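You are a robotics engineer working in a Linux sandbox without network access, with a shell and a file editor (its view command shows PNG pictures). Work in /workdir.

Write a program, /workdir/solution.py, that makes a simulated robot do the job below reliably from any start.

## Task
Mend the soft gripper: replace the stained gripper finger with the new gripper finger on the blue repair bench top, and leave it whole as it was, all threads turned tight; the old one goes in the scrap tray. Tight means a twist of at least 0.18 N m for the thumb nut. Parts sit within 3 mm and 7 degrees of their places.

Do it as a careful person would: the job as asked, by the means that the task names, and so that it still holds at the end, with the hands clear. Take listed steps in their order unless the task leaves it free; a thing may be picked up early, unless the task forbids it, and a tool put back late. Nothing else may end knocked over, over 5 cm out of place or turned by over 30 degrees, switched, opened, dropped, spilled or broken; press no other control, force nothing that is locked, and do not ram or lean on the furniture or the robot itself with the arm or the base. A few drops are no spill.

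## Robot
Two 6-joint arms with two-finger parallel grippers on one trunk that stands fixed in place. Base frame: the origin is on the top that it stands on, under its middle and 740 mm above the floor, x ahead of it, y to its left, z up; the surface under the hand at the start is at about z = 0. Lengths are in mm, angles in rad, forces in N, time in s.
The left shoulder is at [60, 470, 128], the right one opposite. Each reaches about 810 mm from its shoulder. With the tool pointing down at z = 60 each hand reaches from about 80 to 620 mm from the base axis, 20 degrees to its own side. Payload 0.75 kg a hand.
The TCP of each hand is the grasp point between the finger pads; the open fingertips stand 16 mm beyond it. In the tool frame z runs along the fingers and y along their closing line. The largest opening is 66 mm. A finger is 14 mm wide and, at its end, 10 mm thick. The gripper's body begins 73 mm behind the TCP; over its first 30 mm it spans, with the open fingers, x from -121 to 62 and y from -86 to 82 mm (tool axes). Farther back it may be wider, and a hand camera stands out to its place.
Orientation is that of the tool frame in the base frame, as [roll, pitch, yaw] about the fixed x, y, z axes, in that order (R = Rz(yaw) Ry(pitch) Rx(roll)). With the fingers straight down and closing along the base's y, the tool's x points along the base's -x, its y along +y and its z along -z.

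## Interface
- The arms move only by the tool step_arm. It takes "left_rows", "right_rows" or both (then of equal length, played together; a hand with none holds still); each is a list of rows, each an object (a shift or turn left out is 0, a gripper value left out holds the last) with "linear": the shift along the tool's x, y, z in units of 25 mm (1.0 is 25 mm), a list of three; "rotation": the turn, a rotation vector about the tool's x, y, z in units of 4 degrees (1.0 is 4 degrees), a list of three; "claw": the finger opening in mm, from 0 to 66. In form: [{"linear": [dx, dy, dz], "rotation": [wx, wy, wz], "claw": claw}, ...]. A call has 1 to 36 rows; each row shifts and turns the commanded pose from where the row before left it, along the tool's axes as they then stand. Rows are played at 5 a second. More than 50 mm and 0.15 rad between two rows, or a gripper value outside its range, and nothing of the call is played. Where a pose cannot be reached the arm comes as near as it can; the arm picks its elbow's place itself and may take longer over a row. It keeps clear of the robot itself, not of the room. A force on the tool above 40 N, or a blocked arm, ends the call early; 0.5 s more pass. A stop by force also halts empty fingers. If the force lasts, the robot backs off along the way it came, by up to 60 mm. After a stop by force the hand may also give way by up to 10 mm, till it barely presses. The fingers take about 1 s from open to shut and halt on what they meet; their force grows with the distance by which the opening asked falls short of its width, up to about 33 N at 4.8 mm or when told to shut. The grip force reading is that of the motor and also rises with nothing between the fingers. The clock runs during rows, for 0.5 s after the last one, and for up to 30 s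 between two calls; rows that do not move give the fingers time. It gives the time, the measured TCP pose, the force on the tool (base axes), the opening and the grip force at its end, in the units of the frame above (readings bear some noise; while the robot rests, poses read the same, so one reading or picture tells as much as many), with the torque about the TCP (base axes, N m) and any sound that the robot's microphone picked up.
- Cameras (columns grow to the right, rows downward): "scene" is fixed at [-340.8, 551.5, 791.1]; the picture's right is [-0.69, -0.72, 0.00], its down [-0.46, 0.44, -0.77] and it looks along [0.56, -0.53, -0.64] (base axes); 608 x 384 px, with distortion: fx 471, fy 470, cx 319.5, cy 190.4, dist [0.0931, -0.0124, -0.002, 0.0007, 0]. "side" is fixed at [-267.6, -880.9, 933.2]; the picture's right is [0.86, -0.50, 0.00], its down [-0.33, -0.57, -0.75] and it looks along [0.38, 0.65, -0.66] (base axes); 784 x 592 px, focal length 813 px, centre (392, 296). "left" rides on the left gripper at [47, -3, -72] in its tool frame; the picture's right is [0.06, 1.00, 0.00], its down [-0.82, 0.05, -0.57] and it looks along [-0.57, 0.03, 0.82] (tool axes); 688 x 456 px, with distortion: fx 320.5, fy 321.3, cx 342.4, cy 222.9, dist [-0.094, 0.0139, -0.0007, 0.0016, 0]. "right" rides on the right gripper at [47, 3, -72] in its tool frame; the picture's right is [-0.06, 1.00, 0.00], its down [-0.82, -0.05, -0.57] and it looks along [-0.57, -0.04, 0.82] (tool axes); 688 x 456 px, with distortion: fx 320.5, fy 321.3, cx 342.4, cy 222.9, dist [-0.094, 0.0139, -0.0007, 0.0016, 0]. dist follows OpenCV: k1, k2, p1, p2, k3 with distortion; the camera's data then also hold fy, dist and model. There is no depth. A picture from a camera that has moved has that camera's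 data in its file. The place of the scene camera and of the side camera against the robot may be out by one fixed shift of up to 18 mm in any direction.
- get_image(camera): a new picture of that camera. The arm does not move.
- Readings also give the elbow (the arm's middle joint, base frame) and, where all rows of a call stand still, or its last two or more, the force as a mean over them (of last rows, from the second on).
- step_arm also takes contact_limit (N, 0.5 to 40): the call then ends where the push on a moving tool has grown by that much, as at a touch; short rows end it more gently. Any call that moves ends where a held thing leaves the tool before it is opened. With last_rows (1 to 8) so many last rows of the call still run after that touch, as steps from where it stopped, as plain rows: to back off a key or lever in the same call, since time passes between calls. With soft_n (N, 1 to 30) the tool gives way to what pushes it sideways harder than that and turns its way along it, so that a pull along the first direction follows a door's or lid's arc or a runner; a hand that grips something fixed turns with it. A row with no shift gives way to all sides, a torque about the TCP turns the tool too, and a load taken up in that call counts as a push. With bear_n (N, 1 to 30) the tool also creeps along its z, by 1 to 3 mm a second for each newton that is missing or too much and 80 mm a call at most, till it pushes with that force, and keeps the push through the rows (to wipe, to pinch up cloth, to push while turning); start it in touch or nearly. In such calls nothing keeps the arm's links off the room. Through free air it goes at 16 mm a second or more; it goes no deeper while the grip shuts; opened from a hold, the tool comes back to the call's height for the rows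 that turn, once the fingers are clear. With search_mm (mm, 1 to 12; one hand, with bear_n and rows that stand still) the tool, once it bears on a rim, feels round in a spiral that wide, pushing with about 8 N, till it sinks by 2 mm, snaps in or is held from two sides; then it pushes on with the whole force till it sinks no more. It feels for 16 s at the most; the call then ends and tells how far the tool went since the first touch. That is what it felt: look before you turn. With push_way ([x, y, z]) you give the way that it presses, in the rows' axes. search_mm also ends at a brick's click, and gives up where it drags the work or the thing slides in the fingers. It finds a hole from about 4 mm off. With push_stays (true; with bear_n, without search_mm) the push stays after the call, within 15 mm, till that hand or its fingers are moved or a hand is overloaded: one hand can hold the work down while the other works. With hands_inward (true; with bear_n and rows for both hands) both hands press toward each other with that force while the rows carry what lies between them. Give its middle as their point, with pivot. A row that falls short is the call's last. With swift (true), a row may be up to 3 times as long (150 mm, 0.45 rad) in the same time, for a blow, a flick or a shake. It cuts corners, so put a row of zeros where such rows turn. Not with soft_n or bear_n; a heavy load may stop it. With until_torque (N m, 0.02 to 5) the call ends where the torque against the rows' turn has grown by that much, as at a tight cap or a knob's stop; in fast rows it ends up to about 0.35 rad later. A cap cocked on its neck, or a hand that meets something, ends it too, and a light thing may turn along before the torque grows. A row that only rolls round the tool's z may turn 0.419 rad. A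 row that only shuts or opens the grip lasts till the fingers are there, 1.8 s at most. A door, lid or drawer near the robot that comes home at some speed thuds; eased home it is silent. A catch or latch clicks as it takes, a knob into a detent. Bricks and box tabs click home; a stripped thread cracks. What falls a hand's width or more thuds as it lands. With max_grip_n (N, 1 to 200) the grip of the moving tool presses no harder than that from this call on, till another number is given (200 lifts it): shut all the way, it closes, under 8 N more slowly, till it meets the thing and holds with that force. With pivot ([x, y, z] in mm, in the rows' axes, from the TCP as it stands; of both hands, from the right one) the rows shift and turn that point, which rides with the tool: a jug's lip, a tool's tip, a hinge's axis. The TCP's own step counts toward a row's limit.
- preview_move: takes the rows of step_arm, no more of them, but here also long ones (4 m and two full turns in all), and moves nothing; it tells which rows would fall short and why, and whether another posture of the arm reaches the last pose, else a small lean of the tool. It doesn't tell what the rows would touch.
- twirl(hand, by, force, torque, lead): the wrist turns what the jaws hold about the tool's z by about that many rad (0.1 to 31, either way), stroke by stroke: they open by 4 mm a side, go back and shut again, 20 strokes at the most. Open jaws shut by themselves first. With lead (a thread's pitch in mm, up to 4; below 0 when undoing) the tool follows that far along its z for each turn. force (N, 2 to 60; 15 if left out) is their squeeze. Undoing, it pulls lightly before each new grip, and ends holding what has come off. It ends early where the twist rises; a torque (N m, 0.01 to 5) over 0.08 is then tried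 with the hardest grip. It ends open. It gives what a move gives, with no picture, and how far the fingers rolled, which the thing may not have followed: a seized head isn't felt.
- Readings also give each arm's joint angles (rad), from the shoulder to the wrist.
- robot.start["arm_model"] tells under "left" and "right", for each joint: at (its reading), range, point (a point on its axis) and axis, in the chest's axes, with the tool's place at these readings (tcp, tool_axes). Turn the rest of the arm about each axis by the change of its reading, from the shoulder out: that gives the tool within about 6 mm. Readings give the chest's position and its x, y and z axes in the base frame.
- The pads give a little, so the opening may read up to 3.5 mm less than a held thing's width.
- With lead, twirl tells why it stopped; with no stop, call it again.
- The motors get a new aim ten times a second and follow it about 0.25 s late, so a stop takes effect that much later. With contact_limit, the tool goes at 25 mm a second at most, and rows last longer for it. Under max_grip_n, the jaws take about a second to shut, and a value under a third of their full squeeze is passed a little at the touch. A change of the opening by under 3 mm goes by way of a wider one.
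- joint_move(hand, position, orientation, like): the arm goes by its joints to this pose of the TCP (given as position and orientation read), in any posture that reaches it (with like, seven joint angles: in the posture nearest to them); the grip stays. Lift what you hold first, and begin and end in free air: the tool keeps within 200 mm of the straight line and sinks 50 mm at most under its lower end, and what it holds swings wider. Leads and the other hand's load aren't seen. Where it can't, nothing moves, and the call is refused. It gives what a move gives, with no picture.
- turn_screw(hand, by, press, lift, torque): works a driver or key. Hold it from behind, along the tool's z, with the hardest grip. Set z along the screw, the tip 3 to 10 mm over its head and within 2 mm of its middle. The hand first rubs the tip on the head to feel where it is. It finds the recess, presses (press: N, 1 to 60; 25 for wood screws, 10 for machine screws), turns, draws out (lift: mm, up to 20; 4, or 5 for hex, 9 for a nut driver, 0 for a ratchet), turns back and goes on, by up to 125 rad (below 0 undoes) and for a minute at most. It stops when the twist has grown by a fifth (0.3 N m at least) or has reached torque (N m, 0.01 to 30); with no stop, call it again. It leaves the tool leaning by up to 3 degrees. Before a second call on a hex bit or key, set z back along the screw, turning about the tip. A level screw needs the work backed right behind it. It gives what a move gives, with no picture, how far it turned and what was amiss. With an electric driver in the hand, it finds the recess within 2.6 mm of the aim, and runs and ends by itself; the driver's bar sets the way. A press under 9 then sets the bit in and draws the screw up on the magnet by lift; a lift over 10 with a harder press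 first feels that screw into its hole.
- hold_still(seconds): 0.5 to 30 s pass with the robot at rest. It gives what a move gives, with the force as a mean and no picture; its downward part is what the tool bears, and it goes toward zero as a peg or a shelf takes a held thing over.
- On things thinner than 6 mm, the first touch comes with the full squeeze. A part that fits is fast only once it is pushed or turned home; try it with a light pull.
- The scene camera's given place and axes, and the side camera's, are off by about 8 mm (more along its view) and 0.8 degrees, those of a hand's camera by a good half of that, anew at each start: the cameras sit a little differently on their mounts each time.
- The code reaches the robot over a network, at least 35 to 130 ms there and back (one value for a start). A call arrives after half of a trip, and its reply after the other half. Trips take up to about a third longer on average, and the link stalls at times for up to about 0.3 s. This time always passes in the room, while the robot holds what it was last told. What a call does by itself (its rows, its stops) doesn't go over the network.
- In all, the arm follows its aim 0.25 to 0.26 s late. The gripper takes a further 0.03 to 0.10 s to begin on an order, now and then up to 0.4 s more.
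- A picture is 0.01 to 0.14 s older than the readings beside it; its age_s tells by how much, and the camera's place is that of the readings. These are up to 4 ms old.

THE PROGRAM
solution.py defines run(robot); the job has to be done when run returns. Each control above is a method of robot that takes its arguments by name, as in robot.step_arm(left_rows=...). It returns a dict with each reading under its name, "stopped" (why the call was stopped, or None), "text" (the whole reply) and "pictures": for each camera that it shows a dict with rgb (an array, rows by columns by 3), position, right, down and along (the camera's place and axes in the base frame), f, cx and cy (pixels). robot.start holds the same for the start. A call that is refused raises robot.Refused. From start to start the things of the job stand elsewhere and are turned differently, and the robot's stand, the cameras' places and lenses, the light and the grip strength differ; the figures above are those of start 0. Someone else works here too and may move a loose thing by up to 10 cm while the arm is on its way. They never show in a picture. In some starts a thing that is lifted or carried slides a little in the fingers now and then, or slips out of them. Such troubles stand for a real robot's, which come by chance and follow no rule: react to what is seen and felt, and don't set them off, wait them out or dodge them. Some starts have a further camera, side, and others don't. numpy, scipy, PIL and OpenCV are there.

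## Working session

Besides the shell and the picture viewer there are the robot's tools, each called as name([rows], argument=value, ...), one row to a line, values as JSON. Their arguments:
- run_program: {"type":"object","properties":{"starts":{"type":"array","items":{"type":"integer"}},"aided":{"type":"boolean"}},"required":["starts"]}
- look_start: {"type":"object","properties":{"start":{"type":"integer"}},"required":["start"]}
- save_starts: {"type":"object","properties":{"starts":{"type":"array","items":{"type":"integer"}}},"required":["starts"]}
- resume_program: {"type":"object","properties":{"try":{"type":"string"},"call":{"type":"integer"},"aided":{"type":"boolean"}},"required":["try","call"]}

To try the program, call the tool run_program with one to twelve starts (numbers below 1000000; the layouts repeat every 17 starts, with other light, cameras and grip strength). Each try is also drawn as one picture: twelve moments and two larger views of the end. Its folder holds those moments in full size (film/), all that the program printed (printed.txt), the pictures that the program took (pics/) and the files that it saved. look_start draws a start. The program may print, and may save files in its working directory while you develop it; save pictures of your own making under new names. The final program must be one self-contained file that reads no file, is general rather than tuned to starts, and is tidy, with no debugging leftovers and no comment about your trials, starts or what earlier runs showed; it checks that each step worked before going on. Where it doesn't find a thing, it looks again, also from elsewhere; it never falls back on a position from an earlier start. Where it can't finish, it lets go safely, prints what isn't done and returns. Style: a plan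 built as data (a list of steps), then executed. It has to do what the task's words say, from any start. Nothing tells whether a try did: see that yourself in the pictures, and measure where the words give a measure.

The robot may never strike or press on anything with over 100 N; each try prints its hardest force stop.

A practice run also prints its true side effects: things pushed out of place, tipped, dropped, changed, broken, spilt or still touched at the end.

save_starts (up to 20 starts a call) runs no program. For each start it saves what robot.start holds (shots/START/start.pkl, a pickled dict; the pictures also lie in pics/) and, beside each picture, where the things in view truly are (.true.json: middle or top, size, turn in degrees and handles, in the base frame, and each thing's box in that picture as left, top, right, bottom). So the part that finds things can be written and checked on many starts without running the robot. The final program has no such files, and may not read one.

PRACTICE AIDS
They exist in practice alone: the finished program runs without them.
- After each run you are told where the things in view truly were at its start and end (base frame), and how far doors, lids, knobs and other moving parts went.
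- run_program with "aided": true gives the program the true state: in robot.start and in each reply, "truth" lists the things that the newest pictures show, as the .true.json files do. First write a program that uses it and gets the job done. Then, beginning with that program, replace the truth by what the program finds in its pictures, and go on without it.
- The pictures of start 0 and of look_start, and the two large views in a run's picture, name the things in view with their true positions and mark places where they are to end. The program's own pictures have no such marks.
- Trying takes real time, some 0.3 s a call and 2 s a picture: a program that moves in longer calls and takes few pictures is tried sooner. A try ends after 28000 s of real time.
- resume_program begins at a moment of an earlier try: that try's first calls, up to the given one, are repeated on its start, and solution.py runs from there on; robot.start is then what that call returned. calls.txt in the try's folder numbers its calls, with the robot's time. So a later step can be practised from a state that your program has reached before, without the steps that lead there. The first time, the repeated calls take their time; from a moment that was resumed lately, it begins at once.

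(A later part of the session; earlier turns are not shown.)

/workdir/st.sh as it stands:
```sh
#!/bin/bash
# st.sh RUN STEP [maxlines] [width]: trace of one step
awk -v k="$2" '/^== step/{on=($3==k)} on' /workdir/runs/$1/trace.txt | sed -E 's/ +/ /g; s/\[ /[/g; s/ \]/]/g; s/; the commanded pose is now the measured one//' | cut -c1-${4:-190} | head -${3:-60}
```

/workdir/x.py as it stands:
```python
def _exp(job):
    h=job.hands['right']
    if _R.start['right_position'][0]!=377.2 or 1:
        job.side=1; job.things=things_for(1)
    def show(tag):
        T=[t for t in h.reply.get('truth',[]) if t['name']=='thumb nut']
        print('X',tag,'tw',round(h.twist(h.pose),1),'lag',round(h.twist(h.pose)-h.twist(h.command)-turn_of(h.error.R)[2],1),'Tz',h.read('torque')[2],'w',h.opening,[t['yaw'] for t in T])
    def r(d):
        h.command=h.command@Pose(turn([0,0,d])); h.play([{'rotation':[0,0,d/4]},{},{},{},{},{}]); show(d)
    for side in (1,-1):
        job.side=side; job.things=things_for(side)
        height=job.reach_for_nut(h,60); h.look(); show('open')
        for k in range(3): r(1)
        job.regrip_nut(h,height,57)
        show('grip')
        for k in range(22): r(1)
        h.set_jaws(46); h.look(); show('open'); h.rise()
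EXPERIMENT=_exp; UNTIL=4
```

```bash
cd /workdir && ./st.sh 014_start9 15 200 150 | tail -9; ./st.sh 014_start9 16 200 150 | head -40; echo; grep -B7 -A3 "jaws missed" runs/014_start1/trace.txt | cut -c1-170
```

```text
 230 468s jaws 0 [190.9 20.6 87.8] F[0.4 -1.9 0.1] Tz0.02 w25.3/10
 231 472s roll 320 {'until_torque': 0.1} [190.8 20.5 86.9] twist -160 F[1.4 -0.2 2.2] Tz0.04 w25.3/10
 232 473s jaws 38 [190.7 20.5 86.8] F[-0.7 -2.7 0.1] Tz-0.01 w38.1/0
 233 477s roll -320 {} [190. 20.4 86.5] twist 159 F[0. -0.4 0.4] Tz-0.04 w38.1/0
 234 479s jaws 0 [190.4 20.1 86.4] F[0.7 0. 4.1] Tz-0.01 w25.5/10
 STOP 235 stopped in row 15 (right hand): the torque grew by the amount asked
 235 483s roll 320 {'until_torque': 0.1} [190.7 20.5 85.8] twist -119 F[-1.1 0.1 0.1] Tz-0.03 w25.1/10
 236 484s jaws 46 [190.7 20.5 85.8] F[-1.4 -1. -0.1] Tz0.01 w45.7/0
 237 486s shift r [190.7 20.5 130.] gap [0.4 0.7 6.5] [1. -0.3 -0.5] F[-0.4 1.1 -2.2] Tz-0.02 w45.7/0
== step 16 call 237 t=486 turn the thumb nut tight
 238 487s jaws 46 [190.3 19.9 124.] F[-0.3 0.8 -1.7] Tz-0.01 w45.7/0
 239 494s shift r [190.1 20.9 130.] gap [-1.4 -1.9 -4.8] [-0.6 0.2 0.2] F[1. 6.8 1.5] Tz-0.01 w45.7/0
 240 494s sight 0.78/520 [-1. 2.4 0.9] [11.7 1.5 1.2]
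 240 494s locate thumb nut 0.81/65 [190.2 20.5 72.6] 0.5 tilt [-0. 0.] true [([182.0, 12.0, 72.0], 63.0, 0)]
 241 497s shift r [190.1 20.9 102.6] gap [1.1 1. -1.3] [-0.4 0.4 -0.4] F[0.8 2.5 1.5] Tz0.01 w45.7/0
 242 498s shift r [190.1 20.9 102.6] gap [1.4 0.2 -3.5] [-0.4 0.1 -0.3] F[-1. -6. -1.4] Tz0.04 w45.7/0
 243 500s lower r [190.1 20.9 84.6] gap [-0.4 -1.8 0.7] [0.2 -0.2 0.2] F[0. 1.3 2.1] Tz0.00 w45.7/0
 244 502s jaws 38 [191.3 22.3 82.7] F[0.3 1.2 1.3] Tz-0.03 w38.1/0
 245 502s roll 0 {} [191.3 22.2 82.4] twist 30 F[0.1 1.7 1.2] Tz-0.03 w38.1/0
 246 504s jaws 0 [189.4 22.1 82.3] F[-0.9 1.9 7.3] Tz0.02 w24.5/33
 247 505s roll 3 {} [189.4 22.1 82.3] twist 28 F[0. 2.9 5.8] Tz0.18 w24.5/32
 248 506s roll 3 {} [189.5 22.1 82.3] twist 26 F[-0.4 2.1 4.5] Tz0.24 w24.5/33
 251 508s torque 0.192
 252 509s roll 3 {} [189.6 22.1 82.3] twist 23 F[1.2 2.6 6.5] Tz0.29 w24.5/34
 255 511s torque 0.215
 256 512s roll 3 {} [189.7 22.1 82.3] twist 20 F[-0.1 2.9 4.4] Tz0.31 w24.5/33
 259 515s torque 0.235
 260 516s roll 3 {} [189.8 22.1 82.3] twist 17 F[0.4 2. 5.] Tz0.38 w24.5/33
 263 518s torque 0.302
 264 519s jaws 46 [191.4 21.2 81.4] F[0.1 0.1 1.] Tz-0.03 w46.5/0
 265 521s shift r [191.4 21.2 130.] gap [0.8 0.7 7.5] [0.9 -0.4 0.] F[0.2 2.3 -1.4] Tz-0.06 w46.5/0

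    218 420s locate thumb nut 0.70/65 [ 285.8 -168.8    5.4] 0.2 tilt [-0.2  0.3]  true [([273.0, -163.0, 8.0], 201.0, 0)]
    219 423s shift r [ 285.9 -168.9   49.4] gap [ 1.1 -0.9  0.1] [0.2 0.1 0.1] F[-0.2  0.6  1.4] Tz0.00 w45.7/0
    220 424s shift r [ 285.9 -168.9   34.4] gap [ 1.1 -1.2  0.3] [ 0.2  0.1 -0.1] F[0.7 0.4 0.9] Tz-0.03 w45.7/0
    221 425s shift r [ 285.9 -168.9   34.4] gap [-1.3  0.5  1.6] [-0.1 -0.1 -0.1] F[ 3.   4.1 -0.3] Tz0.05 w45.7/0
    222 427s lower r [ 285.9 -168.9   17.4] gap [-1.   1.3 -2.9] [-0.4  0.3  0.2] F[1.5 0.8 1.5] Tz-0.03 w45.7/0
    223 428s lower r [ 285.9 -168.9   17.4] gap [0.4 1.8 1.3] [ 0.3 -0.2  0.1] F[-2.7 -3.   0.2] Tz-0.02 w45.7/0
    224 430s jaws 0 [ 285.5 -170.4   16.2] F[-0.7 -1.3  0.5] Tz0.02 w0.0/25
  the jaws missed the thumb nut
    225 431s jaws 46 [ 285.5 -170.2   16.2] F[-0.7 -1.  -0.2] Tz0.00 w46.3/0
    226 435s shift r [ 285.5 -170.2  130. ] gap [-0.3 -4.   0.9] [ 0.2 -0.   0.1] F[ 0.5  0.  -2.6] Tz0.00 w46.3/0
    227 436s shift r [ 225.9 -168.9  220. ] gap [-1.1 -5.   0.2] [-0.2  0.2  0.1] F[ 0.2 -0.4 -2.3] Tz0.00 w46.3/0
```

```bash
cd /workdir && for s in 0 1 2 3 4 5 9 10 12 13 15 16; do echo S$s $(grep -E "^== step" runs/014_start$s/trace.txt | sed -E 's/== step ([0-9]+) call [0-9]+ t=([0-9]+).*/\1:\2/' | tr '\n' ' ') "|" $(grep -E " torque [0-9]" runs/014_start$s/trace.txt | awk '{print $4}' | tr '\n' ' '); done; for s in 0 1 2 3 4 5 9 10 12 13 15 16; do grep -E "locate new finger" runs/014_start$s/trace.txt | head -3 | sed -E 's/.*true//' | tr '\n' ' '; echo; done
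```

```text
S0 0:0 1:0 2:0 3:4 4:12 5:15 6:111 7:136 8:170 9:210 10:213 11:216 12:288 13:295 14:353 15:419 16:526 17:569 18:574 19:617 | 0.14 0.158 0.195 0.262 0.268 0.318 0.138 0.175 0.193 0.21 0.262 0.305
S1 0:0 1:0 2:0 3:4 4:11 5:14 6:114 7:135 8:167 9:204 10:206 11:210 12:307 13:312 14:412 15:494 16:599 17:635 18:639 19:681 | 0.222 0.245 0.288 0.322 0.162 0.168 0.192 0.245 0.265 0.305
S2 0:0 1:0 2:0 3:4 4:10 5:13 6:106 7:128 8:159 9:195 10:198 11:202 12:269 13:274 14:359 15:419 16:518 17:562 18:566 19:602 | 0.152 0.155 0.18 0.208 0.24 0.265 0.322 0.145 0.162 0.212 0.252 0.292
S3 0:0 1:0 2:0 3:4 4:10 5:13 6:109 7:131 8:160 9:202 10:204 11:208 |
S4 0:0 1:0 2:0 3:4 4:10 5:13 6:105 7:127 8:156 9:198 10:201 11:204 |
S5 0:0 1:0 2:0 3:4 4:10 5:13 6:101 7:126 8:155 9:190 10:194 11:197 12:245 13:251 14:307 15:374 16:471 17:507 18:512 19:556 | 0.192 0.197 0.27 0.335 0.148 0.188 0.202 0.215 0.272 0.285 0.348
S9 0:0 1:0 2:0 3:4 4:9 5:12 6:100 7:124 8:153 9:189 10:192 11:194 12:273 13:278 14:333 15:394 16:486 17:521 18:526 19:579 | 0.192 0.215 0.235 0.302 0.135 0.185 0.165 0.218 0.26 0.282 0.335
S10 0:0 1:0 2:0 3:4 4:11 5:14 6:106 7:128 8:157 9:199 10:202 11:205 12:252 13:258 14:313 15:369 16:460 17:500 18:505 19:545 | 0.138 0.172 0.192 0.21 0.25 0.298 0.185 0.228 0.278 0.252 0.328
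S12 0:0 1:0 2:0 3:4 4:10 5:13 6:108 7:130 8:157 9:198 10:200 11:204 |
S13 0:0 1:0 2:0 3:4 4:11 5:13 6:104 7:128 8:158 9:196 10:199 11:202 12:256 13:262 14:311 15:376 16:467 17:514 18:518 19:556 | 0.155 0.2 0.213 0.248 0.255 0.29 0.202 0.24 0.248 0.288 0.35
S15 0:0 1:0 2:0 3:4 4:9 5:11 6:109 7:132 8:166 9:208 10:211 11:214 |
S16 0:0 1:0 2:0 3:4 4:11 5:14 6:106 7:129 8:159 9:202 10:205 11:208 12:267 13:272 14:331 15:399 16:494 17:535 18:539 19:581 | 0.143 0.162 0.212 0.22 0.292 0.16 0.222 0.258 0.25 0.302
 [([216.0, 254.0, 10.0], 231.0, 0)]  [([216.0, 254.0, 10.0], 231.0, 0)]  [([215.0, 257.0, 105.0], 232.0, 0)] 
 [([171.0, 170.0, 10.0], 156.0, 0)]  [([171.0, 170.0, 10.0], 156.0, 0)]  [([169.0, 170.0, 106.0], 155.0, 0)] 
 [([291.0, 162.0, 10.0], 167.0, 0)]  [([291.0, 162.0, 10.0], 167.0, 0)]  [([290.0, 161.0, 102.0], 165.0, 1)] 
 [([46.0, 310.0, 10.0], 211.0, 0)]  [([46.0, 310.0, 10.0], 211.0, 0)]  [([45.0, 310.0, 105.0], 211.0, 2)] 
 [([101.0, 242.0, 10.0], 219.0, 0)]  [([101.0, 242.0, 10.0], 219.0, 0)]  [([102.0, 243.0, 104.0], 221.0, 0)] 
 [([203.0, 308.0, 10.0], -19.0, 0)]  [([203.0, 308.0, 10.0], -19.0, 0)]  [([204.0, 308.0, 104.0], -19.0, 1)] 
 [([217.0, 272.0, 10.0], -72.0, 0)]  [([217.0, 272.0, 10.0], -72.0, 0)]  [([217.0, 273.0, 101.0], -71.0, 1)] 
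 [([95.0, 153.0, 10.0], 32.0, 0)]  [([95.0, 153.0, 10.0], 32.0, 0)]  [([96.0, 154.0, 104.0], 33.0, 1)] 
 [([86.0, 289.0, 10.0], 64.0, 0)]  [([77.0, 238.0, 10.0], 64.0, 1)]  [([76.0, 230.0, 10.0], 64.0, 0)] 
 [([159.0, 137.0, 10.0], 204.0, 0)]  [([159.0, 137.0, 10.0], 204.0, 0)]  [([160.0, 138.0, 104.0], 204.0, 1)] 
 [([309.0, 183.0, 10.0], 187.0, 0)]  [([309.0, 183.0, 10.0], 187.0, 0)]  [([309.0, 183.0, 10.0], 187.0, 0)] 
 [([138.0, 168.0, 10.0], 203.0, 0)]  [([138.0, 168.0, 10.0], 203.0, 0)]  [([138.0, 168.0, 104.0], 203.0, 0)] 
```

```bash
cd /workdir && ls && wc -l src/* && cat build.sh && cat src/10_geometry.py src/20_models.py
```

```text
MV.pkl
NOM.pkl
V.pkl
build.sh
cs.pkl
dev.py
devlog.py
e1.py
e2.py
e3.py
e4.py
e5.py
e6.py
e7.py
e8.py
e9.py
kp.py
lagan.py
mk.sh
mont.py
pics
raw.py
runs
shots
solution.py
src
st.sh
start0
t1.py
t10.py
t11.py
t12.py
t13.py
t14.py
t15.py
t16.py
t17.py
t18.py
t19.py
t2.py
t3.py
t4.py
t5.py
t6.py
t7.py
t8.py
t9.py
trace.py
trk.py
v
vl.py
x.py
xc.py
xlib.py
xp.sh
   74 src/10_geometry.py
  115 src/20_models.py
  178 src/30_vision.py
  211 src/40_hand.py
   50 src/50_things.py
  400 src/60_job.py
   65 src/70_plan.py
 1093 total
#!/bin/bash
# build.sh -> final program;  build.sh trace.py [x.py] -> with development tracing
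cd /workdir; cat src/*.py "$@" > solution.py; python3 -c "import ast;ast.parse(open('solution.py').read())"
"""Replaces the stained finger of the soft gripper with the new one.

Things are located by fitting edge models to the hand cameras' pictures. The soft gripper itself serves as the
reference that tells where each hand truly is; the jaws in the picture tell how each camera sits on its hand.
"""
from dataclasses import dataclass
from itertools import permutations
from typing import Callable, NamedTuple

import cv2
import numpy as np
from scipy.spatial import ConvexHull
from scipy.spatial.transform import Rotation

RANDOM = np.random.default_rng(0)


# ------------------------------------------------------------------------------------------------ geometry

class Pose:
    """A rigid transform: the axes R and the origin p of one frame in another."""

    def __init__(self, R=np.eye(3), p=(0, 0, 0)):
        self.R, self.p = np.array(R, float), np.array(p, float)

    def __matmul__(self, other):
        return Pose(self.R @ other.R, self(other.p))

    def __call__(self, points):
        return np.asarray(points, float) @ self.R.T + self.p

    @property
    def inverse(self):
        return Pose(self.R.T, -self.R.T @ self.p)

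    @property
    def yaw(self):
        return heading(self.R[:, 0])

    def moved(self, shift):
        return Pose(self.R, self.p + shift)

    def raised(self, height):
        return self.moved([0, 0, height])


def turn(degrees):
    return Rotation.from_rotvec(degrees, degrees=True).as_matrix()


def turn_of(R):
    return Rotation.from_matrix(R).as_rotvec(degrees=True)


def level(p, yaw=0.0):
    return Pose(turn([0, 0, yaw]), p)


def downward(p, yaw=0.0):
    """A tool pose with the fingers straight down; at yaw 0 its camera looks ahead."""
    return level(p, yaw) @ Pose(np.diag([-1, 1, -1]))


def norm(v):
    return np.linalg.norm(v, axis=-1)


def heading(v):
    return np.degrees(np.arctan2(v[1], v[0]))


def wrapped(degrees):
    return (degrees + 180) % 360 - 180


# ------------------------------------------------------------------------------------------------ shapes

def line(a, b, spacing=4.0):
    """Samples of a straight edge, as rows of point and tangent."""
    a, b = np.array(a, float), np.array(b, float)
    count = max(2, round(norm(b - a) / spacing))
    points = a + np.outer((np.arange(count) + 0.5) / count, b - a)
    return np.hstack([points, np.tile((b - a) / norm(b - a), (count, 1))])


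def path(corners, z, spacing=4.0):
    return np.vstack([line((*a, z), (*b, z), spacing) for a, b in zip(corners, corners[1:])])


def ring(x, y, z, radius, count=12):
    a = np.arange(count) * 2 * np.pi / count
    return np.c_[x + radius * np.cos(a), y + radius * np.sin(a), z + 0 * a, -np.sin(a), np.cos(a), 0 * a]


def prism(outline, low, high):
    """The corners of an upright convex solid."""
    return np.array([(x, y, z) for z in (low, high) for x, y in outline], float)


def box(x0, x1, y0, y1, low, high):
    return prism([(x0, y0), (x1, y0), (x1, y1), (x0, y1)], low, high)


def drum(x, y, radius, low, high):
    return prism(ring(x, y, 0, radius, 16)[:, :2], low, high)


class Shape:
    """Edges to look for, and the convex solids that may hide them."""

    def __init__(self, edges=(), solids=()):
        self.edges = np.vstack([np.zeros((0, 6)), *edges])
        self.solids = list(solids)

    def __add__(self, other):
        return Shape([self.edges, other.edges], self.solids + other.solids)

    def at(self, pose):
        return Shape([np.hstack([pose(self.edges[:, :3]), self.edges[:, 3:] @ pose.R.T])],
                     [pose(corners) for corners in self.solids])

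    def clearance(self, points):
        """Roughly, how near these points come to the solids."""
        faces = [ConvexHull(corners).equations for corners in self.solids]
        return min((np.atleast_2d(points) @ f[:, :3].T + f[:, 3]).max(1).min() for f in faces)

    def hides(self, points, eye):
        hidden = np.zeros(len(points), bool)
        for corners in self.solids:
            faces = ConvexHull(corners).equations
            inside = -(points @ faces[:, :3].T + faces[:, 3] + 0.5)
            rate = (eye - points) @ faces[:, :3].T + 1e-9
            enters = np.where(rate < 0, inside / rate, 0).max(1)
            hidden |= np.maximum(enters, 0) < np.where(rate > 0, inside / rate, 1).min(1)
        return hidden


def jaws_shape(opening):
    """The outline of the robot's own jaws, in the tool frame."""
    corners = dict(tip=(8.4, 0.4, 16.8), heel=(-1.7, 0.0, 15.9), back=(17.5, 22.1, -30.5), root=(-24.3, 6.3, -48.3),
                   a=(6.1, 3.6, -21.5), b=(10.2, 6.1, -43.5), c=(16.8, 7.2, -50.5), d=(16.9, 8.3, -55.5),
                   e=(2.9, 8.0, -55.7))
    edges = [("tip", "back", 2), ("tip", "heel", 1.2), ("heel", "root", 2), ("a", "b", 2), ("b", "c", 1),
             ("d", "e", 1.5)]
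    blade = np.array([corners[k] for k in ("tip", "heel", "back", "root")] + [(-27, 6, -56), (-27, 25, -56), (22, 4, -34)])
    knuckle = np.array([(x, y, z) for x, z in ((21, -32), (27, -42), (27, -56), (-27, -56)) for y in (6, 28)])
    shape = Shape()
    for side in (-1, 1):
        def placed(points):
            return (np.array(points) + [0, opening / 2, 0]) * [1, side, 1]
        shape += Shape([line(placed(corners[a]), placed(corners[b]), spacing) for a, b, spacing in edges],
                       [placed(blade), placed(knuckle)])
    return shape


def finger_shape():
    """A gripper finger: the origin lies under its stud hole, the tip along -x, the gripping face toward +y."""
    outline = [(-115, 16), (28, 16), (28, -16), (-14, -16), (-115, 10), (-115, 16)]
    edges = [path(outline, 20, 3), ring(0, 0, 20, 3.5, 16), ring(19, 0, 20, 2.8, 12), path(outline[1:], 0, 4),
             line((-30, 16, 0), (28, 16, 0)), line((-15, -12, 20), (-15, 12, 20), 3)]
    edges += [line((x, y, 0), (x, y, 20)) for x, y in ((28, 16), (28, -16))]
    return Shape(edges, [prism(outline[:-1], 0, 20)])


def base_shape():
    """The soft gripper without its fingers: the origin lies on the bench between the studs, the housing along +x."""
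    edges = [path([(-21.5, -104.5), (142.6, -104.5), (142.6, 104.5), (-21.5, 104.5), (-21.5, -104.5)], 7.7),
             path([(41.9, -65.9), (31.2, -65.9), (31.2, 65.9), (41.9, 65.9)], 35.7)]
    solids = [box(-21.5, 142.6, -104.5, 104.5, 0, 7.7), box(42, 112, -78, 78, 8, 62), box(31.2, 42, -66, 66, 8, 35.7),
              box(112, 136, -20, 20, 14, 54)]
    for side in (-1, 1):
        edges += [ring(x, 94 * side, 10, 1.8) for x in (-11, 132)]
        edges += [path([(61, 80 * side), (61, 93.8 * side), (90, 93.8 * side), (90, 80 * side)], 38.6)]
        solids += [box(-22, 28, 21 * side, 55 * side, 8, 30), box(61, 90, 78 * side, 93.8 * side, 8, 38.6)]
    return Shape(edges, solids)


NUT_SHAPE = Shape([ring(0, 0, 16, 12.6, 32), ring(0, 0, 16, 3.5, 16), ring(0, 0, 0, 12.8, 32)],
                  [drum(0, 0, 12.6, 0, 16)])
COLLAR_SHAPE = Shape([ring(0, 0, 14, 13.6, 32), ring(0, 0, 14, 3.6, 16), ring(0, 0, 0, 13.8, 32)],
                     [drum(0, 0, 13.6, 0, 14)])
TRAY_SHAPE = Shape([line((-80, 64 * side, 29), (80, 64 * side, 29)) for side in (-1, 1)]
                   + [line((94 * side, -50, 29), (94 * side, 50, 29)) for side in (-1, 1)],
                   [box(-94, 94, -64, 64, 0, 29)])
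FINGER_SHAPE = finger_shape()
BASE_SHAPE = base_shape()

MIRROR = Pose(np.diag([1, -1, 1]))
STUD_OFFSET, STUD_TOP, PITCH = 38.0, 72.0, 1.0
```

```bash
cd /workdir && cat src/30_vision.py
```

```text
# ------------------------------------------------------------------------------------------------ vision

@dataclass
class Match:
    """A fitted shape: its pose in the camera's frame and the share of its visible edges that the picture bears out."""
    pose: Pose
    share: float
    count: int

    def good(self, share, count):
        return self.share >= share and self.count >= count


class Picture:
    BINS = 8
    COLOURS = dict(green=(-9, -0.25, -9, -0.35), brass=(0.05, 0.65, -9, -0.8), brown=(0.12, 0.5, -1.0, -0.4),
                   red=(0.7, 9, -9, 9), blue=(-9, -0.15, 0.28, 9),
                   white=(-0.02, 0.25, -0.35, -0.06))  # bounds of log(red / green) and of log(blue / green)

    def __init__(self, data):
        self.rgb = np.asarray(data["rgb"], np.float32)
        self.size = np.array(self.rgb.shape[1::-1])
        axes = np.array([data["right"], data["down"], data["along"]], float).T
        self.pose = Pose(Rotation.from_matrix(axes).as_matrix(), data["position"])
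        self.focal = np.array([data["f"], data.get("fy", data["f"])])
        self.centre = np.array([data["cx"], data["cy"]]) - 0.5
        self.dist = np.array(data.get("dist", np.zeros(5)), float)
        self.tones = 16 * np.sqrt(self.rgb)
        self.edge_maps = {}

    def project(self, points):
        """Pixels of points in the camera's frame."""
        x, y = np.moveaxis(np.clip(points[..., :2] / np.maximum(points[..., 2:], 1), -2, 2), -1, 0)
        k1, k2, p1, p2, k3 = self.dist
        r = x * x + y * y
        gain = 1 + r * (k1 + r * (k2 + r * k3))
        bent = np.stack([x * gain + 2 * p1 * x * y + p2 * (r + 2 * x * x),
                         y * gain + p1 * (r + 2 * y * y) + 2 * p2 * x * y], -1)
        return bent * self.focal + self.centre

    def cast(self, pixels, camera, height):
        """Where the rays through these pixels meet a level plane, the camera standing at the given pose."""
        matrix = np.array([[self.focal[0], 0, self.centre[0]], [0, self.focal[1], self.centre[1]], [0, 0, 1]])
        flat = cv2.undistortPoints(np.array(pixels, float).reshape(-1, 1, 2), matrix, self.dist).reshape(-1, 2)
        rays = np.c_[flat, np.ones(len(flat))] @ camera.R.T
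        return camera.p + rays * ((height - camera.p[2]) / np.minimum(rays[:, 2:], -1e-3))

    def cover(self, shape, margin=3):
        """The mask of what the solids of a shape, given in the camera's frame, cover."""
        mask = np.zeros(self.rgb.shape[:2], np.uint8)
        for corners in shape.solids:
            pairs = ConvexHull(corners).simplices[:, [0, 1, 1, 2, 2, 0]].reshape(-1, 2)
            steps = np.linspace(0, 1, 8)[:, None, None]
            points = (corners[pairs[:, 0]] * steps + corners[pairs[:, 1]] * (1 - steps)).reshape(-1, 3)
            cv2.fillConvexPoly(mask, cv2.convexHull(np.round(self.project(points)).astype(np.int32)), 1)
        return cv2.dilate(mask, np.ones((2 * margin + 1,) * 2, np.uint8)) > 0

    def inside(self, pixels, mask=None):
        ok = ((pixels > 3) & (pixels < self.size - 4)).all(-1)
        if mask is not None:
            ok[ok] = ~mask[pixels[ok][:, 1].astype(int), pixels[ok][:, 0].astype(int)]
        return ok

    def coloured(self, colour):
        red, green, blue = np.log(cv2.GaussianBlur(self.rgb, (0, 0), 1.2) + 6).transpose(2, 0, 1)
        a, b, c, d = self.COLOURS[colour]
        return (a < red - green) & (red - green < b) & (c < blue - green) & (blue - green < d)

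    def patches(self, colour, mask):
        """The patches of a colour outside the mask: the outline of each, and whether white lies around it."""
        found = cv2.morphologyEx(np.uint8(self.coloured(colour) & ~mask), cv2.MORPH_OPEN, np.ones((2, 2)))
        found = cv2.morphologyEx(found, cv2.MORPH_CLOSE, np.ones((5, 5)))
        white = self.coloured("white") & (self.rgb[..., 1] > 60)
        for outline in cv2.findContours(found, cv2.RETR_EXTERNAL, cv2.CHAIN_APPROX_NONE)[0]:
            if cv2.contourArea(outline) > 60:
                rim = cv2.drawContours(np.zeros_like(found), [outline], 0, 1, 25) > found
                yield outline[:, 0], white[rim].mean() > 0.35

    def edge_map(self, blur):
        """For each direction, how near each pixel is to an edge that runs that way."""
        if not self.edge_maps:
            smooth = cv2.GaussianBlur(self.tones, (0, 0), 0.8)
            dx, dy = cv2.Sobel(smooth, -1, 1, 0) / 8, cv2.Sobel(smooth, -1, 0, 1) / 8
            strongest = (dx * dx + dy * dy).argmax(2)[..., None]
            dx, dy = (np.take_along_axis(d, strongest, 2)[..., 0] for d in (dx, dy))
            on_edge = cv2.Canny((dx * 16).astype(np.int16), (dy * 16).astype(np.int16), 40, 70, L2gradient=True) > 0
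            angle = np.arctan2(dy, dx)
            self.edge_maps[0] = np.array([
                cv2.distanceTransform(np.uint8(~(on_edge & (abs(np.cos(angle - k * np.pi / self.BINS)) > 0.94))),
                                      cv2.DIST_L2, 3) for k in range(self.BINS)])
        if blur not in self.edge_maps:
            nearness = np.exp(-0.5 * (self.edge_maps[0] / blur) ** 2)
            self.edge_maps[blur] = nearness - 0.5 * np.array([cv2.blur(m, (61, 61)) for m in nearness])
        return self.edge_maps[blur]

    def edge_offsets(self, pixels, normals, reach):
        """How far along each normal the most likely edge lies; not a number where there is none."""
        steps = np.arange(-reach - 1, reach + 1.01, 0.5)
        profile = 0
        for aside in (-1, 0, 1):
            spots = pixels[:, None] + steps[:, None] * normals[:, None] + aside * normals[:, None, ::-1] * [-1, 1]
            profile = profile + cv2.remap(self.tones, spots.astype(np.float32), None, cv2.INTER_CUBIC,
                                          borderMode=cv2.BORDER_REPLICATE) / 3
        slope = norm(profile[:, 2:] - profile[:, :-2])
        before, here, after, steps = slope[:, :-2], slope[:, 1:-1], slope[:, 2:], steps[2:-2]
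        worth = np.where((here > before) & (here >= after) & (here > 4),
                         np.sqrt(here) * np.exp(-(steps / reach) ** 2), 0)
        offsets = steps + 0.25 * (before - after) / np.minimum(before - 2 * here + after, -1e-6)
        return np.where(worth.max(1) > 0, offsets[np.arange(len(pixels)), worth.argmax(1)], np.nan)

    def fit(self, shape, guess, frame, spread, mask=None):
        """Finds a shape near a guessed pose. It may be off by turns (degrees) about and shifts along the axes of
        the frame, with the given standard deviations. Poses are in the camera's frame."""
        spread = np.array(spread, float)
        local = shape.at(frame.inverse @ guess)

        def placed(errors, points):
            errors = np.atleast_2d(errors) * spread
            R = frame.R @ turn(errors[:, :3])
            return points @ R.transpose(0, 2, 1) + frame(errors[:, 3:])[:, None]

        def pose_at(error):
            return frame @ Pose(turn(error[:3] * spread[:3]), error[3:] * spread[3:])

        def visible(error):
            pose = pose_at(error)
            edges = local.edges[~local.hides(local.edges[:, :3], pose.inverse.p)]
            pixels = self.project(pose(edges[:, :3]))
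            along = self.project(pose(edges[:, :3] + 0.1 * edges[:, 3:])) - pixels
            normals = along[:, ::-1] * [1, -1] / (norm(along)[:, None] + 1e-9)
            ok = self.inside(pixels, mask)
            return edges[ok, :3], normals[ok]

        def sensitivity(error, points):
            pixels = self.project(placed(np.vstack([error, error + 1e-3 * np.eye(6)]), points))
            return pixels[0], np.moveaxis(pixels[1:] - pixels[0], 0, -1) / 1e-3

        def search(points, normals):
            """An annealed random search; gives a few differing starts for the exact fit."""
            pixels, slopes = sensitivity(np.zeros(6), points)
            bins = np.round(np.arctan2(normals[:, 1], normals[:, 0]) * self.BINS / np.pi).astype(int) % self.BINS
            strength, ways = np.linalg.eigh(np.einsum("nij,nik->jk", slopes, slopes) / len(points))
            swarm = RANDOM.normal(size=(4000, 6)) * 1.2
            for blur in (6, 6, 4, 4, 3, 3, 2, 2, 1.5, 1.5):
                spots = np.clip(np.round(pixels + np.einsum("nij,sj->sni", slopes, swarm, optimize=True)),
                                0, self.size - 1).astype(np.int32)
                score = self.edge_map(blur)[bins, spots[..., 1], spots[..., 0]].mean(1) - 0.002 * (swarm ** 2).sum(1)
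                best = swarm[np.argsort(-score)[:60]]
                stride = np.minimum(0.5, 0.6 * blur / np.sqrt(np.maximum(strength, 1e-9)))
                jumps = RANDOM.normal(size=(1200, 6)) * RANDOM.uniform(0.3, 1.5, (1200, 1))
                swarm = np.vstack([best, np.repeat(best, 20, 0) + (jumps * stride) @ ways.T])
            return best[[0, 10, 30]]

        def refine(error):
            share, points = 0.0, []
            for reach in (4, 3, 3, 2.5, 2.5):
                points, normals = visible(error)
                if len(points) < 8:
                    return 0.0, 0, error
                pixels, slopes = sensitivity(error, points)
                offsets = np.nan_to_num(self.edge_offsets(pixels, normals, reach), nan=99)
                slopes, step = np.einsum("nij,ni->nj", slopes, normals), np.zeros(6)
                for _ in range(5):
                    weighted = slopes.T / (1 + ((offsets - slopes @ step) / (reach / 4)) ** 2) ** 2
                    step = np.linalg.solve(weighted @ slopes + np.eye(6), weighted @ offsets - error)
                error = error + step
                share = np.exp(-0.5 * ((offsets - slopes @ step) / 0.7) ** 2).mean()
            return share, len(points), error

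        points, normals = visible(np.zeros(6))
        if len(points) < 8:
            return Match(guess, 0.0, 0)
        some = RANDOM.permutation(len(points))[:200]
        fits = [refine(start) for start in (np.zeros(6), *search(points[some], normals[some]))]
        share, count, error = max(fits, key=lambda fit: fit[0] - 0.002 * fit[2] @ fit[2])
        return Match(pose_at(error) @ frame.inverse @ guess, share, count)
```

```bash
cd /workdir && cat src/40_hand.py src/50_things.py
```

```text
# ------------------------------------------------------------------------------------------------ hands

class Trouble(Exception):
    """A step did not work out."""


class Hand:
    """One arm with its jaws and its camera. Poses are true ones: the readings, less the error seen in pictures."""
    OPEN = 66.0
    TWIST = 160.0  # how far the wrist is rolled either way, in degrees
    SAFE_HEIGHT = 130.0  # from here on, the hand and its load pass over everything on the bench
    PLAY = np.array([1.5, 9.0, 5.0, 1.5, 2.5, 1.5]) / 1000  # a low guess at half of each joint's dead band, in rad

    def __init__(self, robot, side):
        self.robot, self.side = robot, side
        self.model = robot.start["arm_model"][side]
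        self.chest = Pose(np.array(robot.start["chest axes"]).T, robot.start["chest position"])
        self.shoulder = self.chest(self.model["point"][0])
        self.reply = robot.start
        self.command = self.reading
        self.rest_lag = np.zeros(6)
        self.error = Pose()
        self.nominal_mount = self.reading.inverse @ Picture(robot.start["pictures"][side]).pose
        self.mount = self.nominal_mount
        self.load = None

    def read(self, name):
        return np.array(self.reply[f"{self.side}_{name}"])

    @property
    def reading(self):
        return Pose(Rotation.from_euler("xyz", self.read("orientation")).as_matrix(), self.read("position"))

    @property
    def pose(self):
        return Pose(self.error.R @ self.reading.R, self.reading.p + self.error.p)

    @property
    def camera(self):
        return self.pose @ self.mount

    @property
    def opening(self):
        return float(self.read("width"))

    def correct(self, true_pose):
        self.error = Pose(true_pose.R @ self.reading.R.T, true_pose.p - self.reading.p)

    def as_read(self, pose):
        return Pose(self.error.R.T @ pose.R, pose.p - self.error.p)

    def jacobian(self):
        link, axes, points = self.chest, [], []
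        for angle, at, point, axis in zip(self.read("joint angles"), *(self.model[k] for k in ("at", "point", "axis"))):
            if any(axis):
                axes.append(link.R @ axis)
                points.append(link(point))
                R = turn(np.array(axis) * np.degrees(angle - at))
                link = link @ Pose(R, point - R @ point)
        return np.vstack([np.cross(axes, self.reading.p - np.array(points)).T, np.transpose(axes)])

    def joint_steps(self, pose):
        """The small joint turns that lead from the reading to this pose."""
        gap = np.r_[pose.p - self.reading.p, np.radians(turn_of(pose.R @ self.reading.R.T))]
        return np.linalg.solve(self.jacobian(), gap)

    def led(self, pose, lag):
        """The command that lies ahead of a pose by this lag in the joints."""
        gap = self.jacobian() @ lag
        return Pose(turn(np.degrees(gap[3:])) @ pose.R, pose.p + gap[:3])

    def bearing(self, point):
        return heading(point - self.shoulder)

    def twist(self, pose):
        """How far the wrist is rolled at this pose."""
        return wrapped(pose.yaw - 180 - self.bearing(pose.p))

    def twisted(self, point, twist):
        """The downward pose at a point with the wrist rolled so far."""
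        return downward(point, self.bearing(np.array(point)) + twist)

    def rows_to(self, goal, stride):
        """Rows that ease the command over to a goal, rolling the way that the wrist allows."""
        start = self.command
        roll = self.twist(goal) - self.twist(start) + self.bearing(goal.p) - self.bearing(start.p)
        lean = turn_of(turn([0, 0, -roll]) @ goal.R @ start.R.T)
        count = max(norm(goal.p - start.p) / stride, (abs(roll) + norm(lean)) / 7.5)
        count = int(np.ceil(count * 1.5)) if count > 1 else 1
        rows, before = [], start
        for t in np.arange(1, count + 1) / count:
            t = t * t * (3 - 2 * t)
            pose = Pose(turn([0, 0, roll * t]) @ turn(lean * t) @ start.R, start.p + t * (goal.p - start.p))
            step = before.inverse @ pose
            rows.append({"linear": (step.p / 25).tolist(), "rotation": (turn_of(step.R) / 4).tolist()})
            before = pose
        return rows

    def play(self, rows, **options):
        """Plays rows; tells whether they ran to their end."""
        for first in range(0, len(rows), 36):
            self.reply = self.robot.step_arm(**{self.side + "_rows": rows[first:first + 36]}, **options)
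            if self.reply["stopped"]:
                self.forget_command()
                return False
        return True

    def forget_command(self):
        self.command, self.rest_lag = self.reading, np.zeros(6)

    def shift(self, goal, stride=40.0, **options):
        """One move that allows for the joints' friction, and learns from how they followed."""
        before, goal = self.reading, self.as_read(goal)
        steps = self.joint_steps(goal)
        command = self.led(goal, self.rest_lag + self.PLAY * np.clip(steps / 0.002, -1, 1))
        rows = self.rows_to(command, stride) + [{}]
        self.command = command
        if not self.play(rows, **options):
            return False
        moved, lag = -self.joint_steps(before), self.joint_steps(command)
        self.rest_lag = np.where(abs(moved) > 0.003, lag - np.sign(moved) * self.PLAY,
                                 np.clip(self.rest_lag, lag - self.PLAY, lag + self.PLAY))
        stuck = (abs(steps) > 0.002) & (abs(moved) < np.minimum(0.003, 0.3 * abs(steps)))
        self.rest_lag += stuck * np.sign(steps) * self.PLAY / 2
        return True

    def is_at(self, goal, sideways, upward):
        gap = goal.p - self.pose.p
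        return norm(gap[:2]) <= sideways and abs(gap[2]) <= upward and norm(turn_of(goal.R @ self.pose.R.T)) <= 2

    def go(self, goal, sideways=15.0, upward=15.0, stride=40.0):
        """Moves through free air, and corrects what the soft joints leave over."""
        for _ in range(4):
            if self.is_at(goal, sideways, upward):
                return
            if not self.shift(goal, stride if not self.is_at(goal, 10, 40) else min(stride, 8)):
                raise Trouble(f"the {self.side} arm was stopped: {self.reply['stopped']}")
        if not self.is_at(goal, sideways + 10, upward + 10):
            raise Trouble(f"the {self.side} arm does not reach {np.round(goal.p)}")

    def rise(self, height=SAFE_HEIGHT):
        if self.pose.p[2] < height - 15:
            self.go(self.pose.raised(height - self.pose.p[2]), stride=15)

    def travel(self, goal):
        """Goes up, across and down again."""
        if not self.is_at(goal, 15, np.inf):
            self.rise()
            self.go(goal.raised(max(0, self.SAFE_HEIGHT - goal.p[2])))
        self.go(goal, stride=25)

    def lower(self, goal, beyond=0.0):
        """Goes straight down to the goal, aiming a little beyond it if told, or till it touches."""
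        lag = self.rest_lag
        for _ in range(3):
            if not self.shift(goal.raised(-beyond), 6, contact_limit=15):
                return
            if self.pose.p[2] < goal.p[2] + 1.5:
                break
        if beyond:
            self.rest_lag = lag
            self.shift(self.pose)

    def bear(self, force, rows, **options):
        """Plays rows while pushing straight down with that force, or pulling up if it is below zero."""
        way = self.reading.R.T @ [0, 0, -np.sign(force)]
        ran = self.play(rows, bear_n=abs(force), push_way=way.tolist(), **options)
        self.forget_command()
        return ran

    def roll(self, degrees, lead=0.0, stride=22.0, **options):
        """Rolls the wrist, clockwise seen from above, following a thread of that lead."""
        count, sink = int(abs(degrees) // stride) + 1, lead * degrees / 360
        self.command = self.command @ Pose(turn([0, 0, degrees]), [0, 0, sink])
        row = {"rotation": [0, 0, degrees / count / 4], "linear": [0, 0, sink / count / 25]}
        return self.play([row] * count + [{}], **options)

    def torque(self):
        """The twist that the wrist exerts, clockwise seen from above, as a mean of several readings."""
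        readings = [self.read("torque")[2]]
        for _ in range(3):
            self.play([{}])
            readings.append(self.read("torque")[2])
        return np.mean(readings)

    def set_jaws(self, opening, grip=200):
        self.play([{"claw": min(opening, self.OPEN)}, {}], max_grip_n=grip)

    def grips(self, width):
        return width - 4.5 < self.opening < width + 2.5 and self.read("grip_force") > 4

    def look(self):
        return Picture(self.robot.get_image(camera=self.side)["pictures"][self.side])

    def jaws_mask(self, picture, margin=3):
        return picture.cover(jaws_shape(self.opening).at(self.mount.inverse), margin)

    def own_mask(self, picture):
        """What the jaws and their load hide."""
        load = self.load.shape.at(self.mount.inverse @ self.load.hold) if self.load else Shape()
        return self.jaws_mask(picture) | picture.cover(load, 6)

    def calibrate(self, picture):
        """Finds how the camera sits on the hand, from the open jaws in its picture."""
        guess = self.nominal_mount.inverse
        match = picture.fit(Shape([jaws_shape(self.OPEN).edges]), guess, Pose(guess.R), [0.35] * 3 + [4] * 3)
        if match.good(0.65, 100):
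            self.mount = match.pose.inverse
        return match.good(0.65, 100)


# ------------------------------------------------------------------------------------------------ things

@dataclass(eq=False)
class Thing:
    name: str
    shape: Shape
    colour: str
    size: tuple  # length, width and height
    middle: tuple  # in its own frame, as is the grip
    grip: tuple = (0, 0, 0)  # where the TCP takes it
    seat: float = 0.0  # the height of its underside on the soft gripper
    place: Pose = None  # where it was last known to be
    hold: Pose = None  # how it sits in the tool frame while it is held

    @property
    def width(self):
        return self.size[1]

    @property
    def is_round(self):
        return self.size[0] == self.size[1]

    def guesses(self, outline):
        """The poses on the bench that this outline may stand for."""
        flat = np.float32(outline[:, :2])
        hull = cv2.convexHull(flat)[:, 0]
        corners = cv2.boxPoints(cv2.minAreaRect(flat))
        sides = sorted([corners[1] - corners[0], corners[2] - corners[1]], key=norm)
        if not 0.75 < norm(sides[1]) / self.size[0] < 1.7:
            return []
        if self.size[0] < 2 * self.size[1]:
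            return [level([*corners.mean(0), 0], 0 if self.is_round else heading(sides[1]))]
        moments = cv2.moments(hull)
        centre = np.array([moments["m10"], moments["m01"]]) / moments["m00"]
        way = centre - hull[norm(hull - centre).argmax()]
        yaw = heading(way) + np.sign(self.middle[1]) * 6
        return [level([*centre, 0], yaw) @ Pose(p=[28, -3 * np.sign(self.middle[1]), 0])]


def things_for(side):
    """The things of the job, for a stained finger on that side (+1 or -1) of the soft gripper."""
    shape = FINGER_SHAPE if side < 0 else FINGER_SHAPE.at(MIRROR)
    finger = dict(shape=shape, size=(143, 32, 20), middle=(-43.5, -side, 10), grip=(4, 0, 20), seat=30)
    return dict(nut=Thing("thumb nut", NUT_SHAPE, "brass", (26, 26, 16), (0, 0, 8), (0, 0, 20), 64),
                collar=Thing("collar", COLLAR_SHAPE, "blue", (28, 28, 14), (0, 0, 7), (0, 0, 19), 50),
                old=Thing("stained finger", colour="brown", **finger),
                new=Thing("new finger", colour="green", **finger),
                tray=Thing("scrap tray", TRAY_SHAPE, "red", (190, 130, 30), (0, 0, 15)))
```

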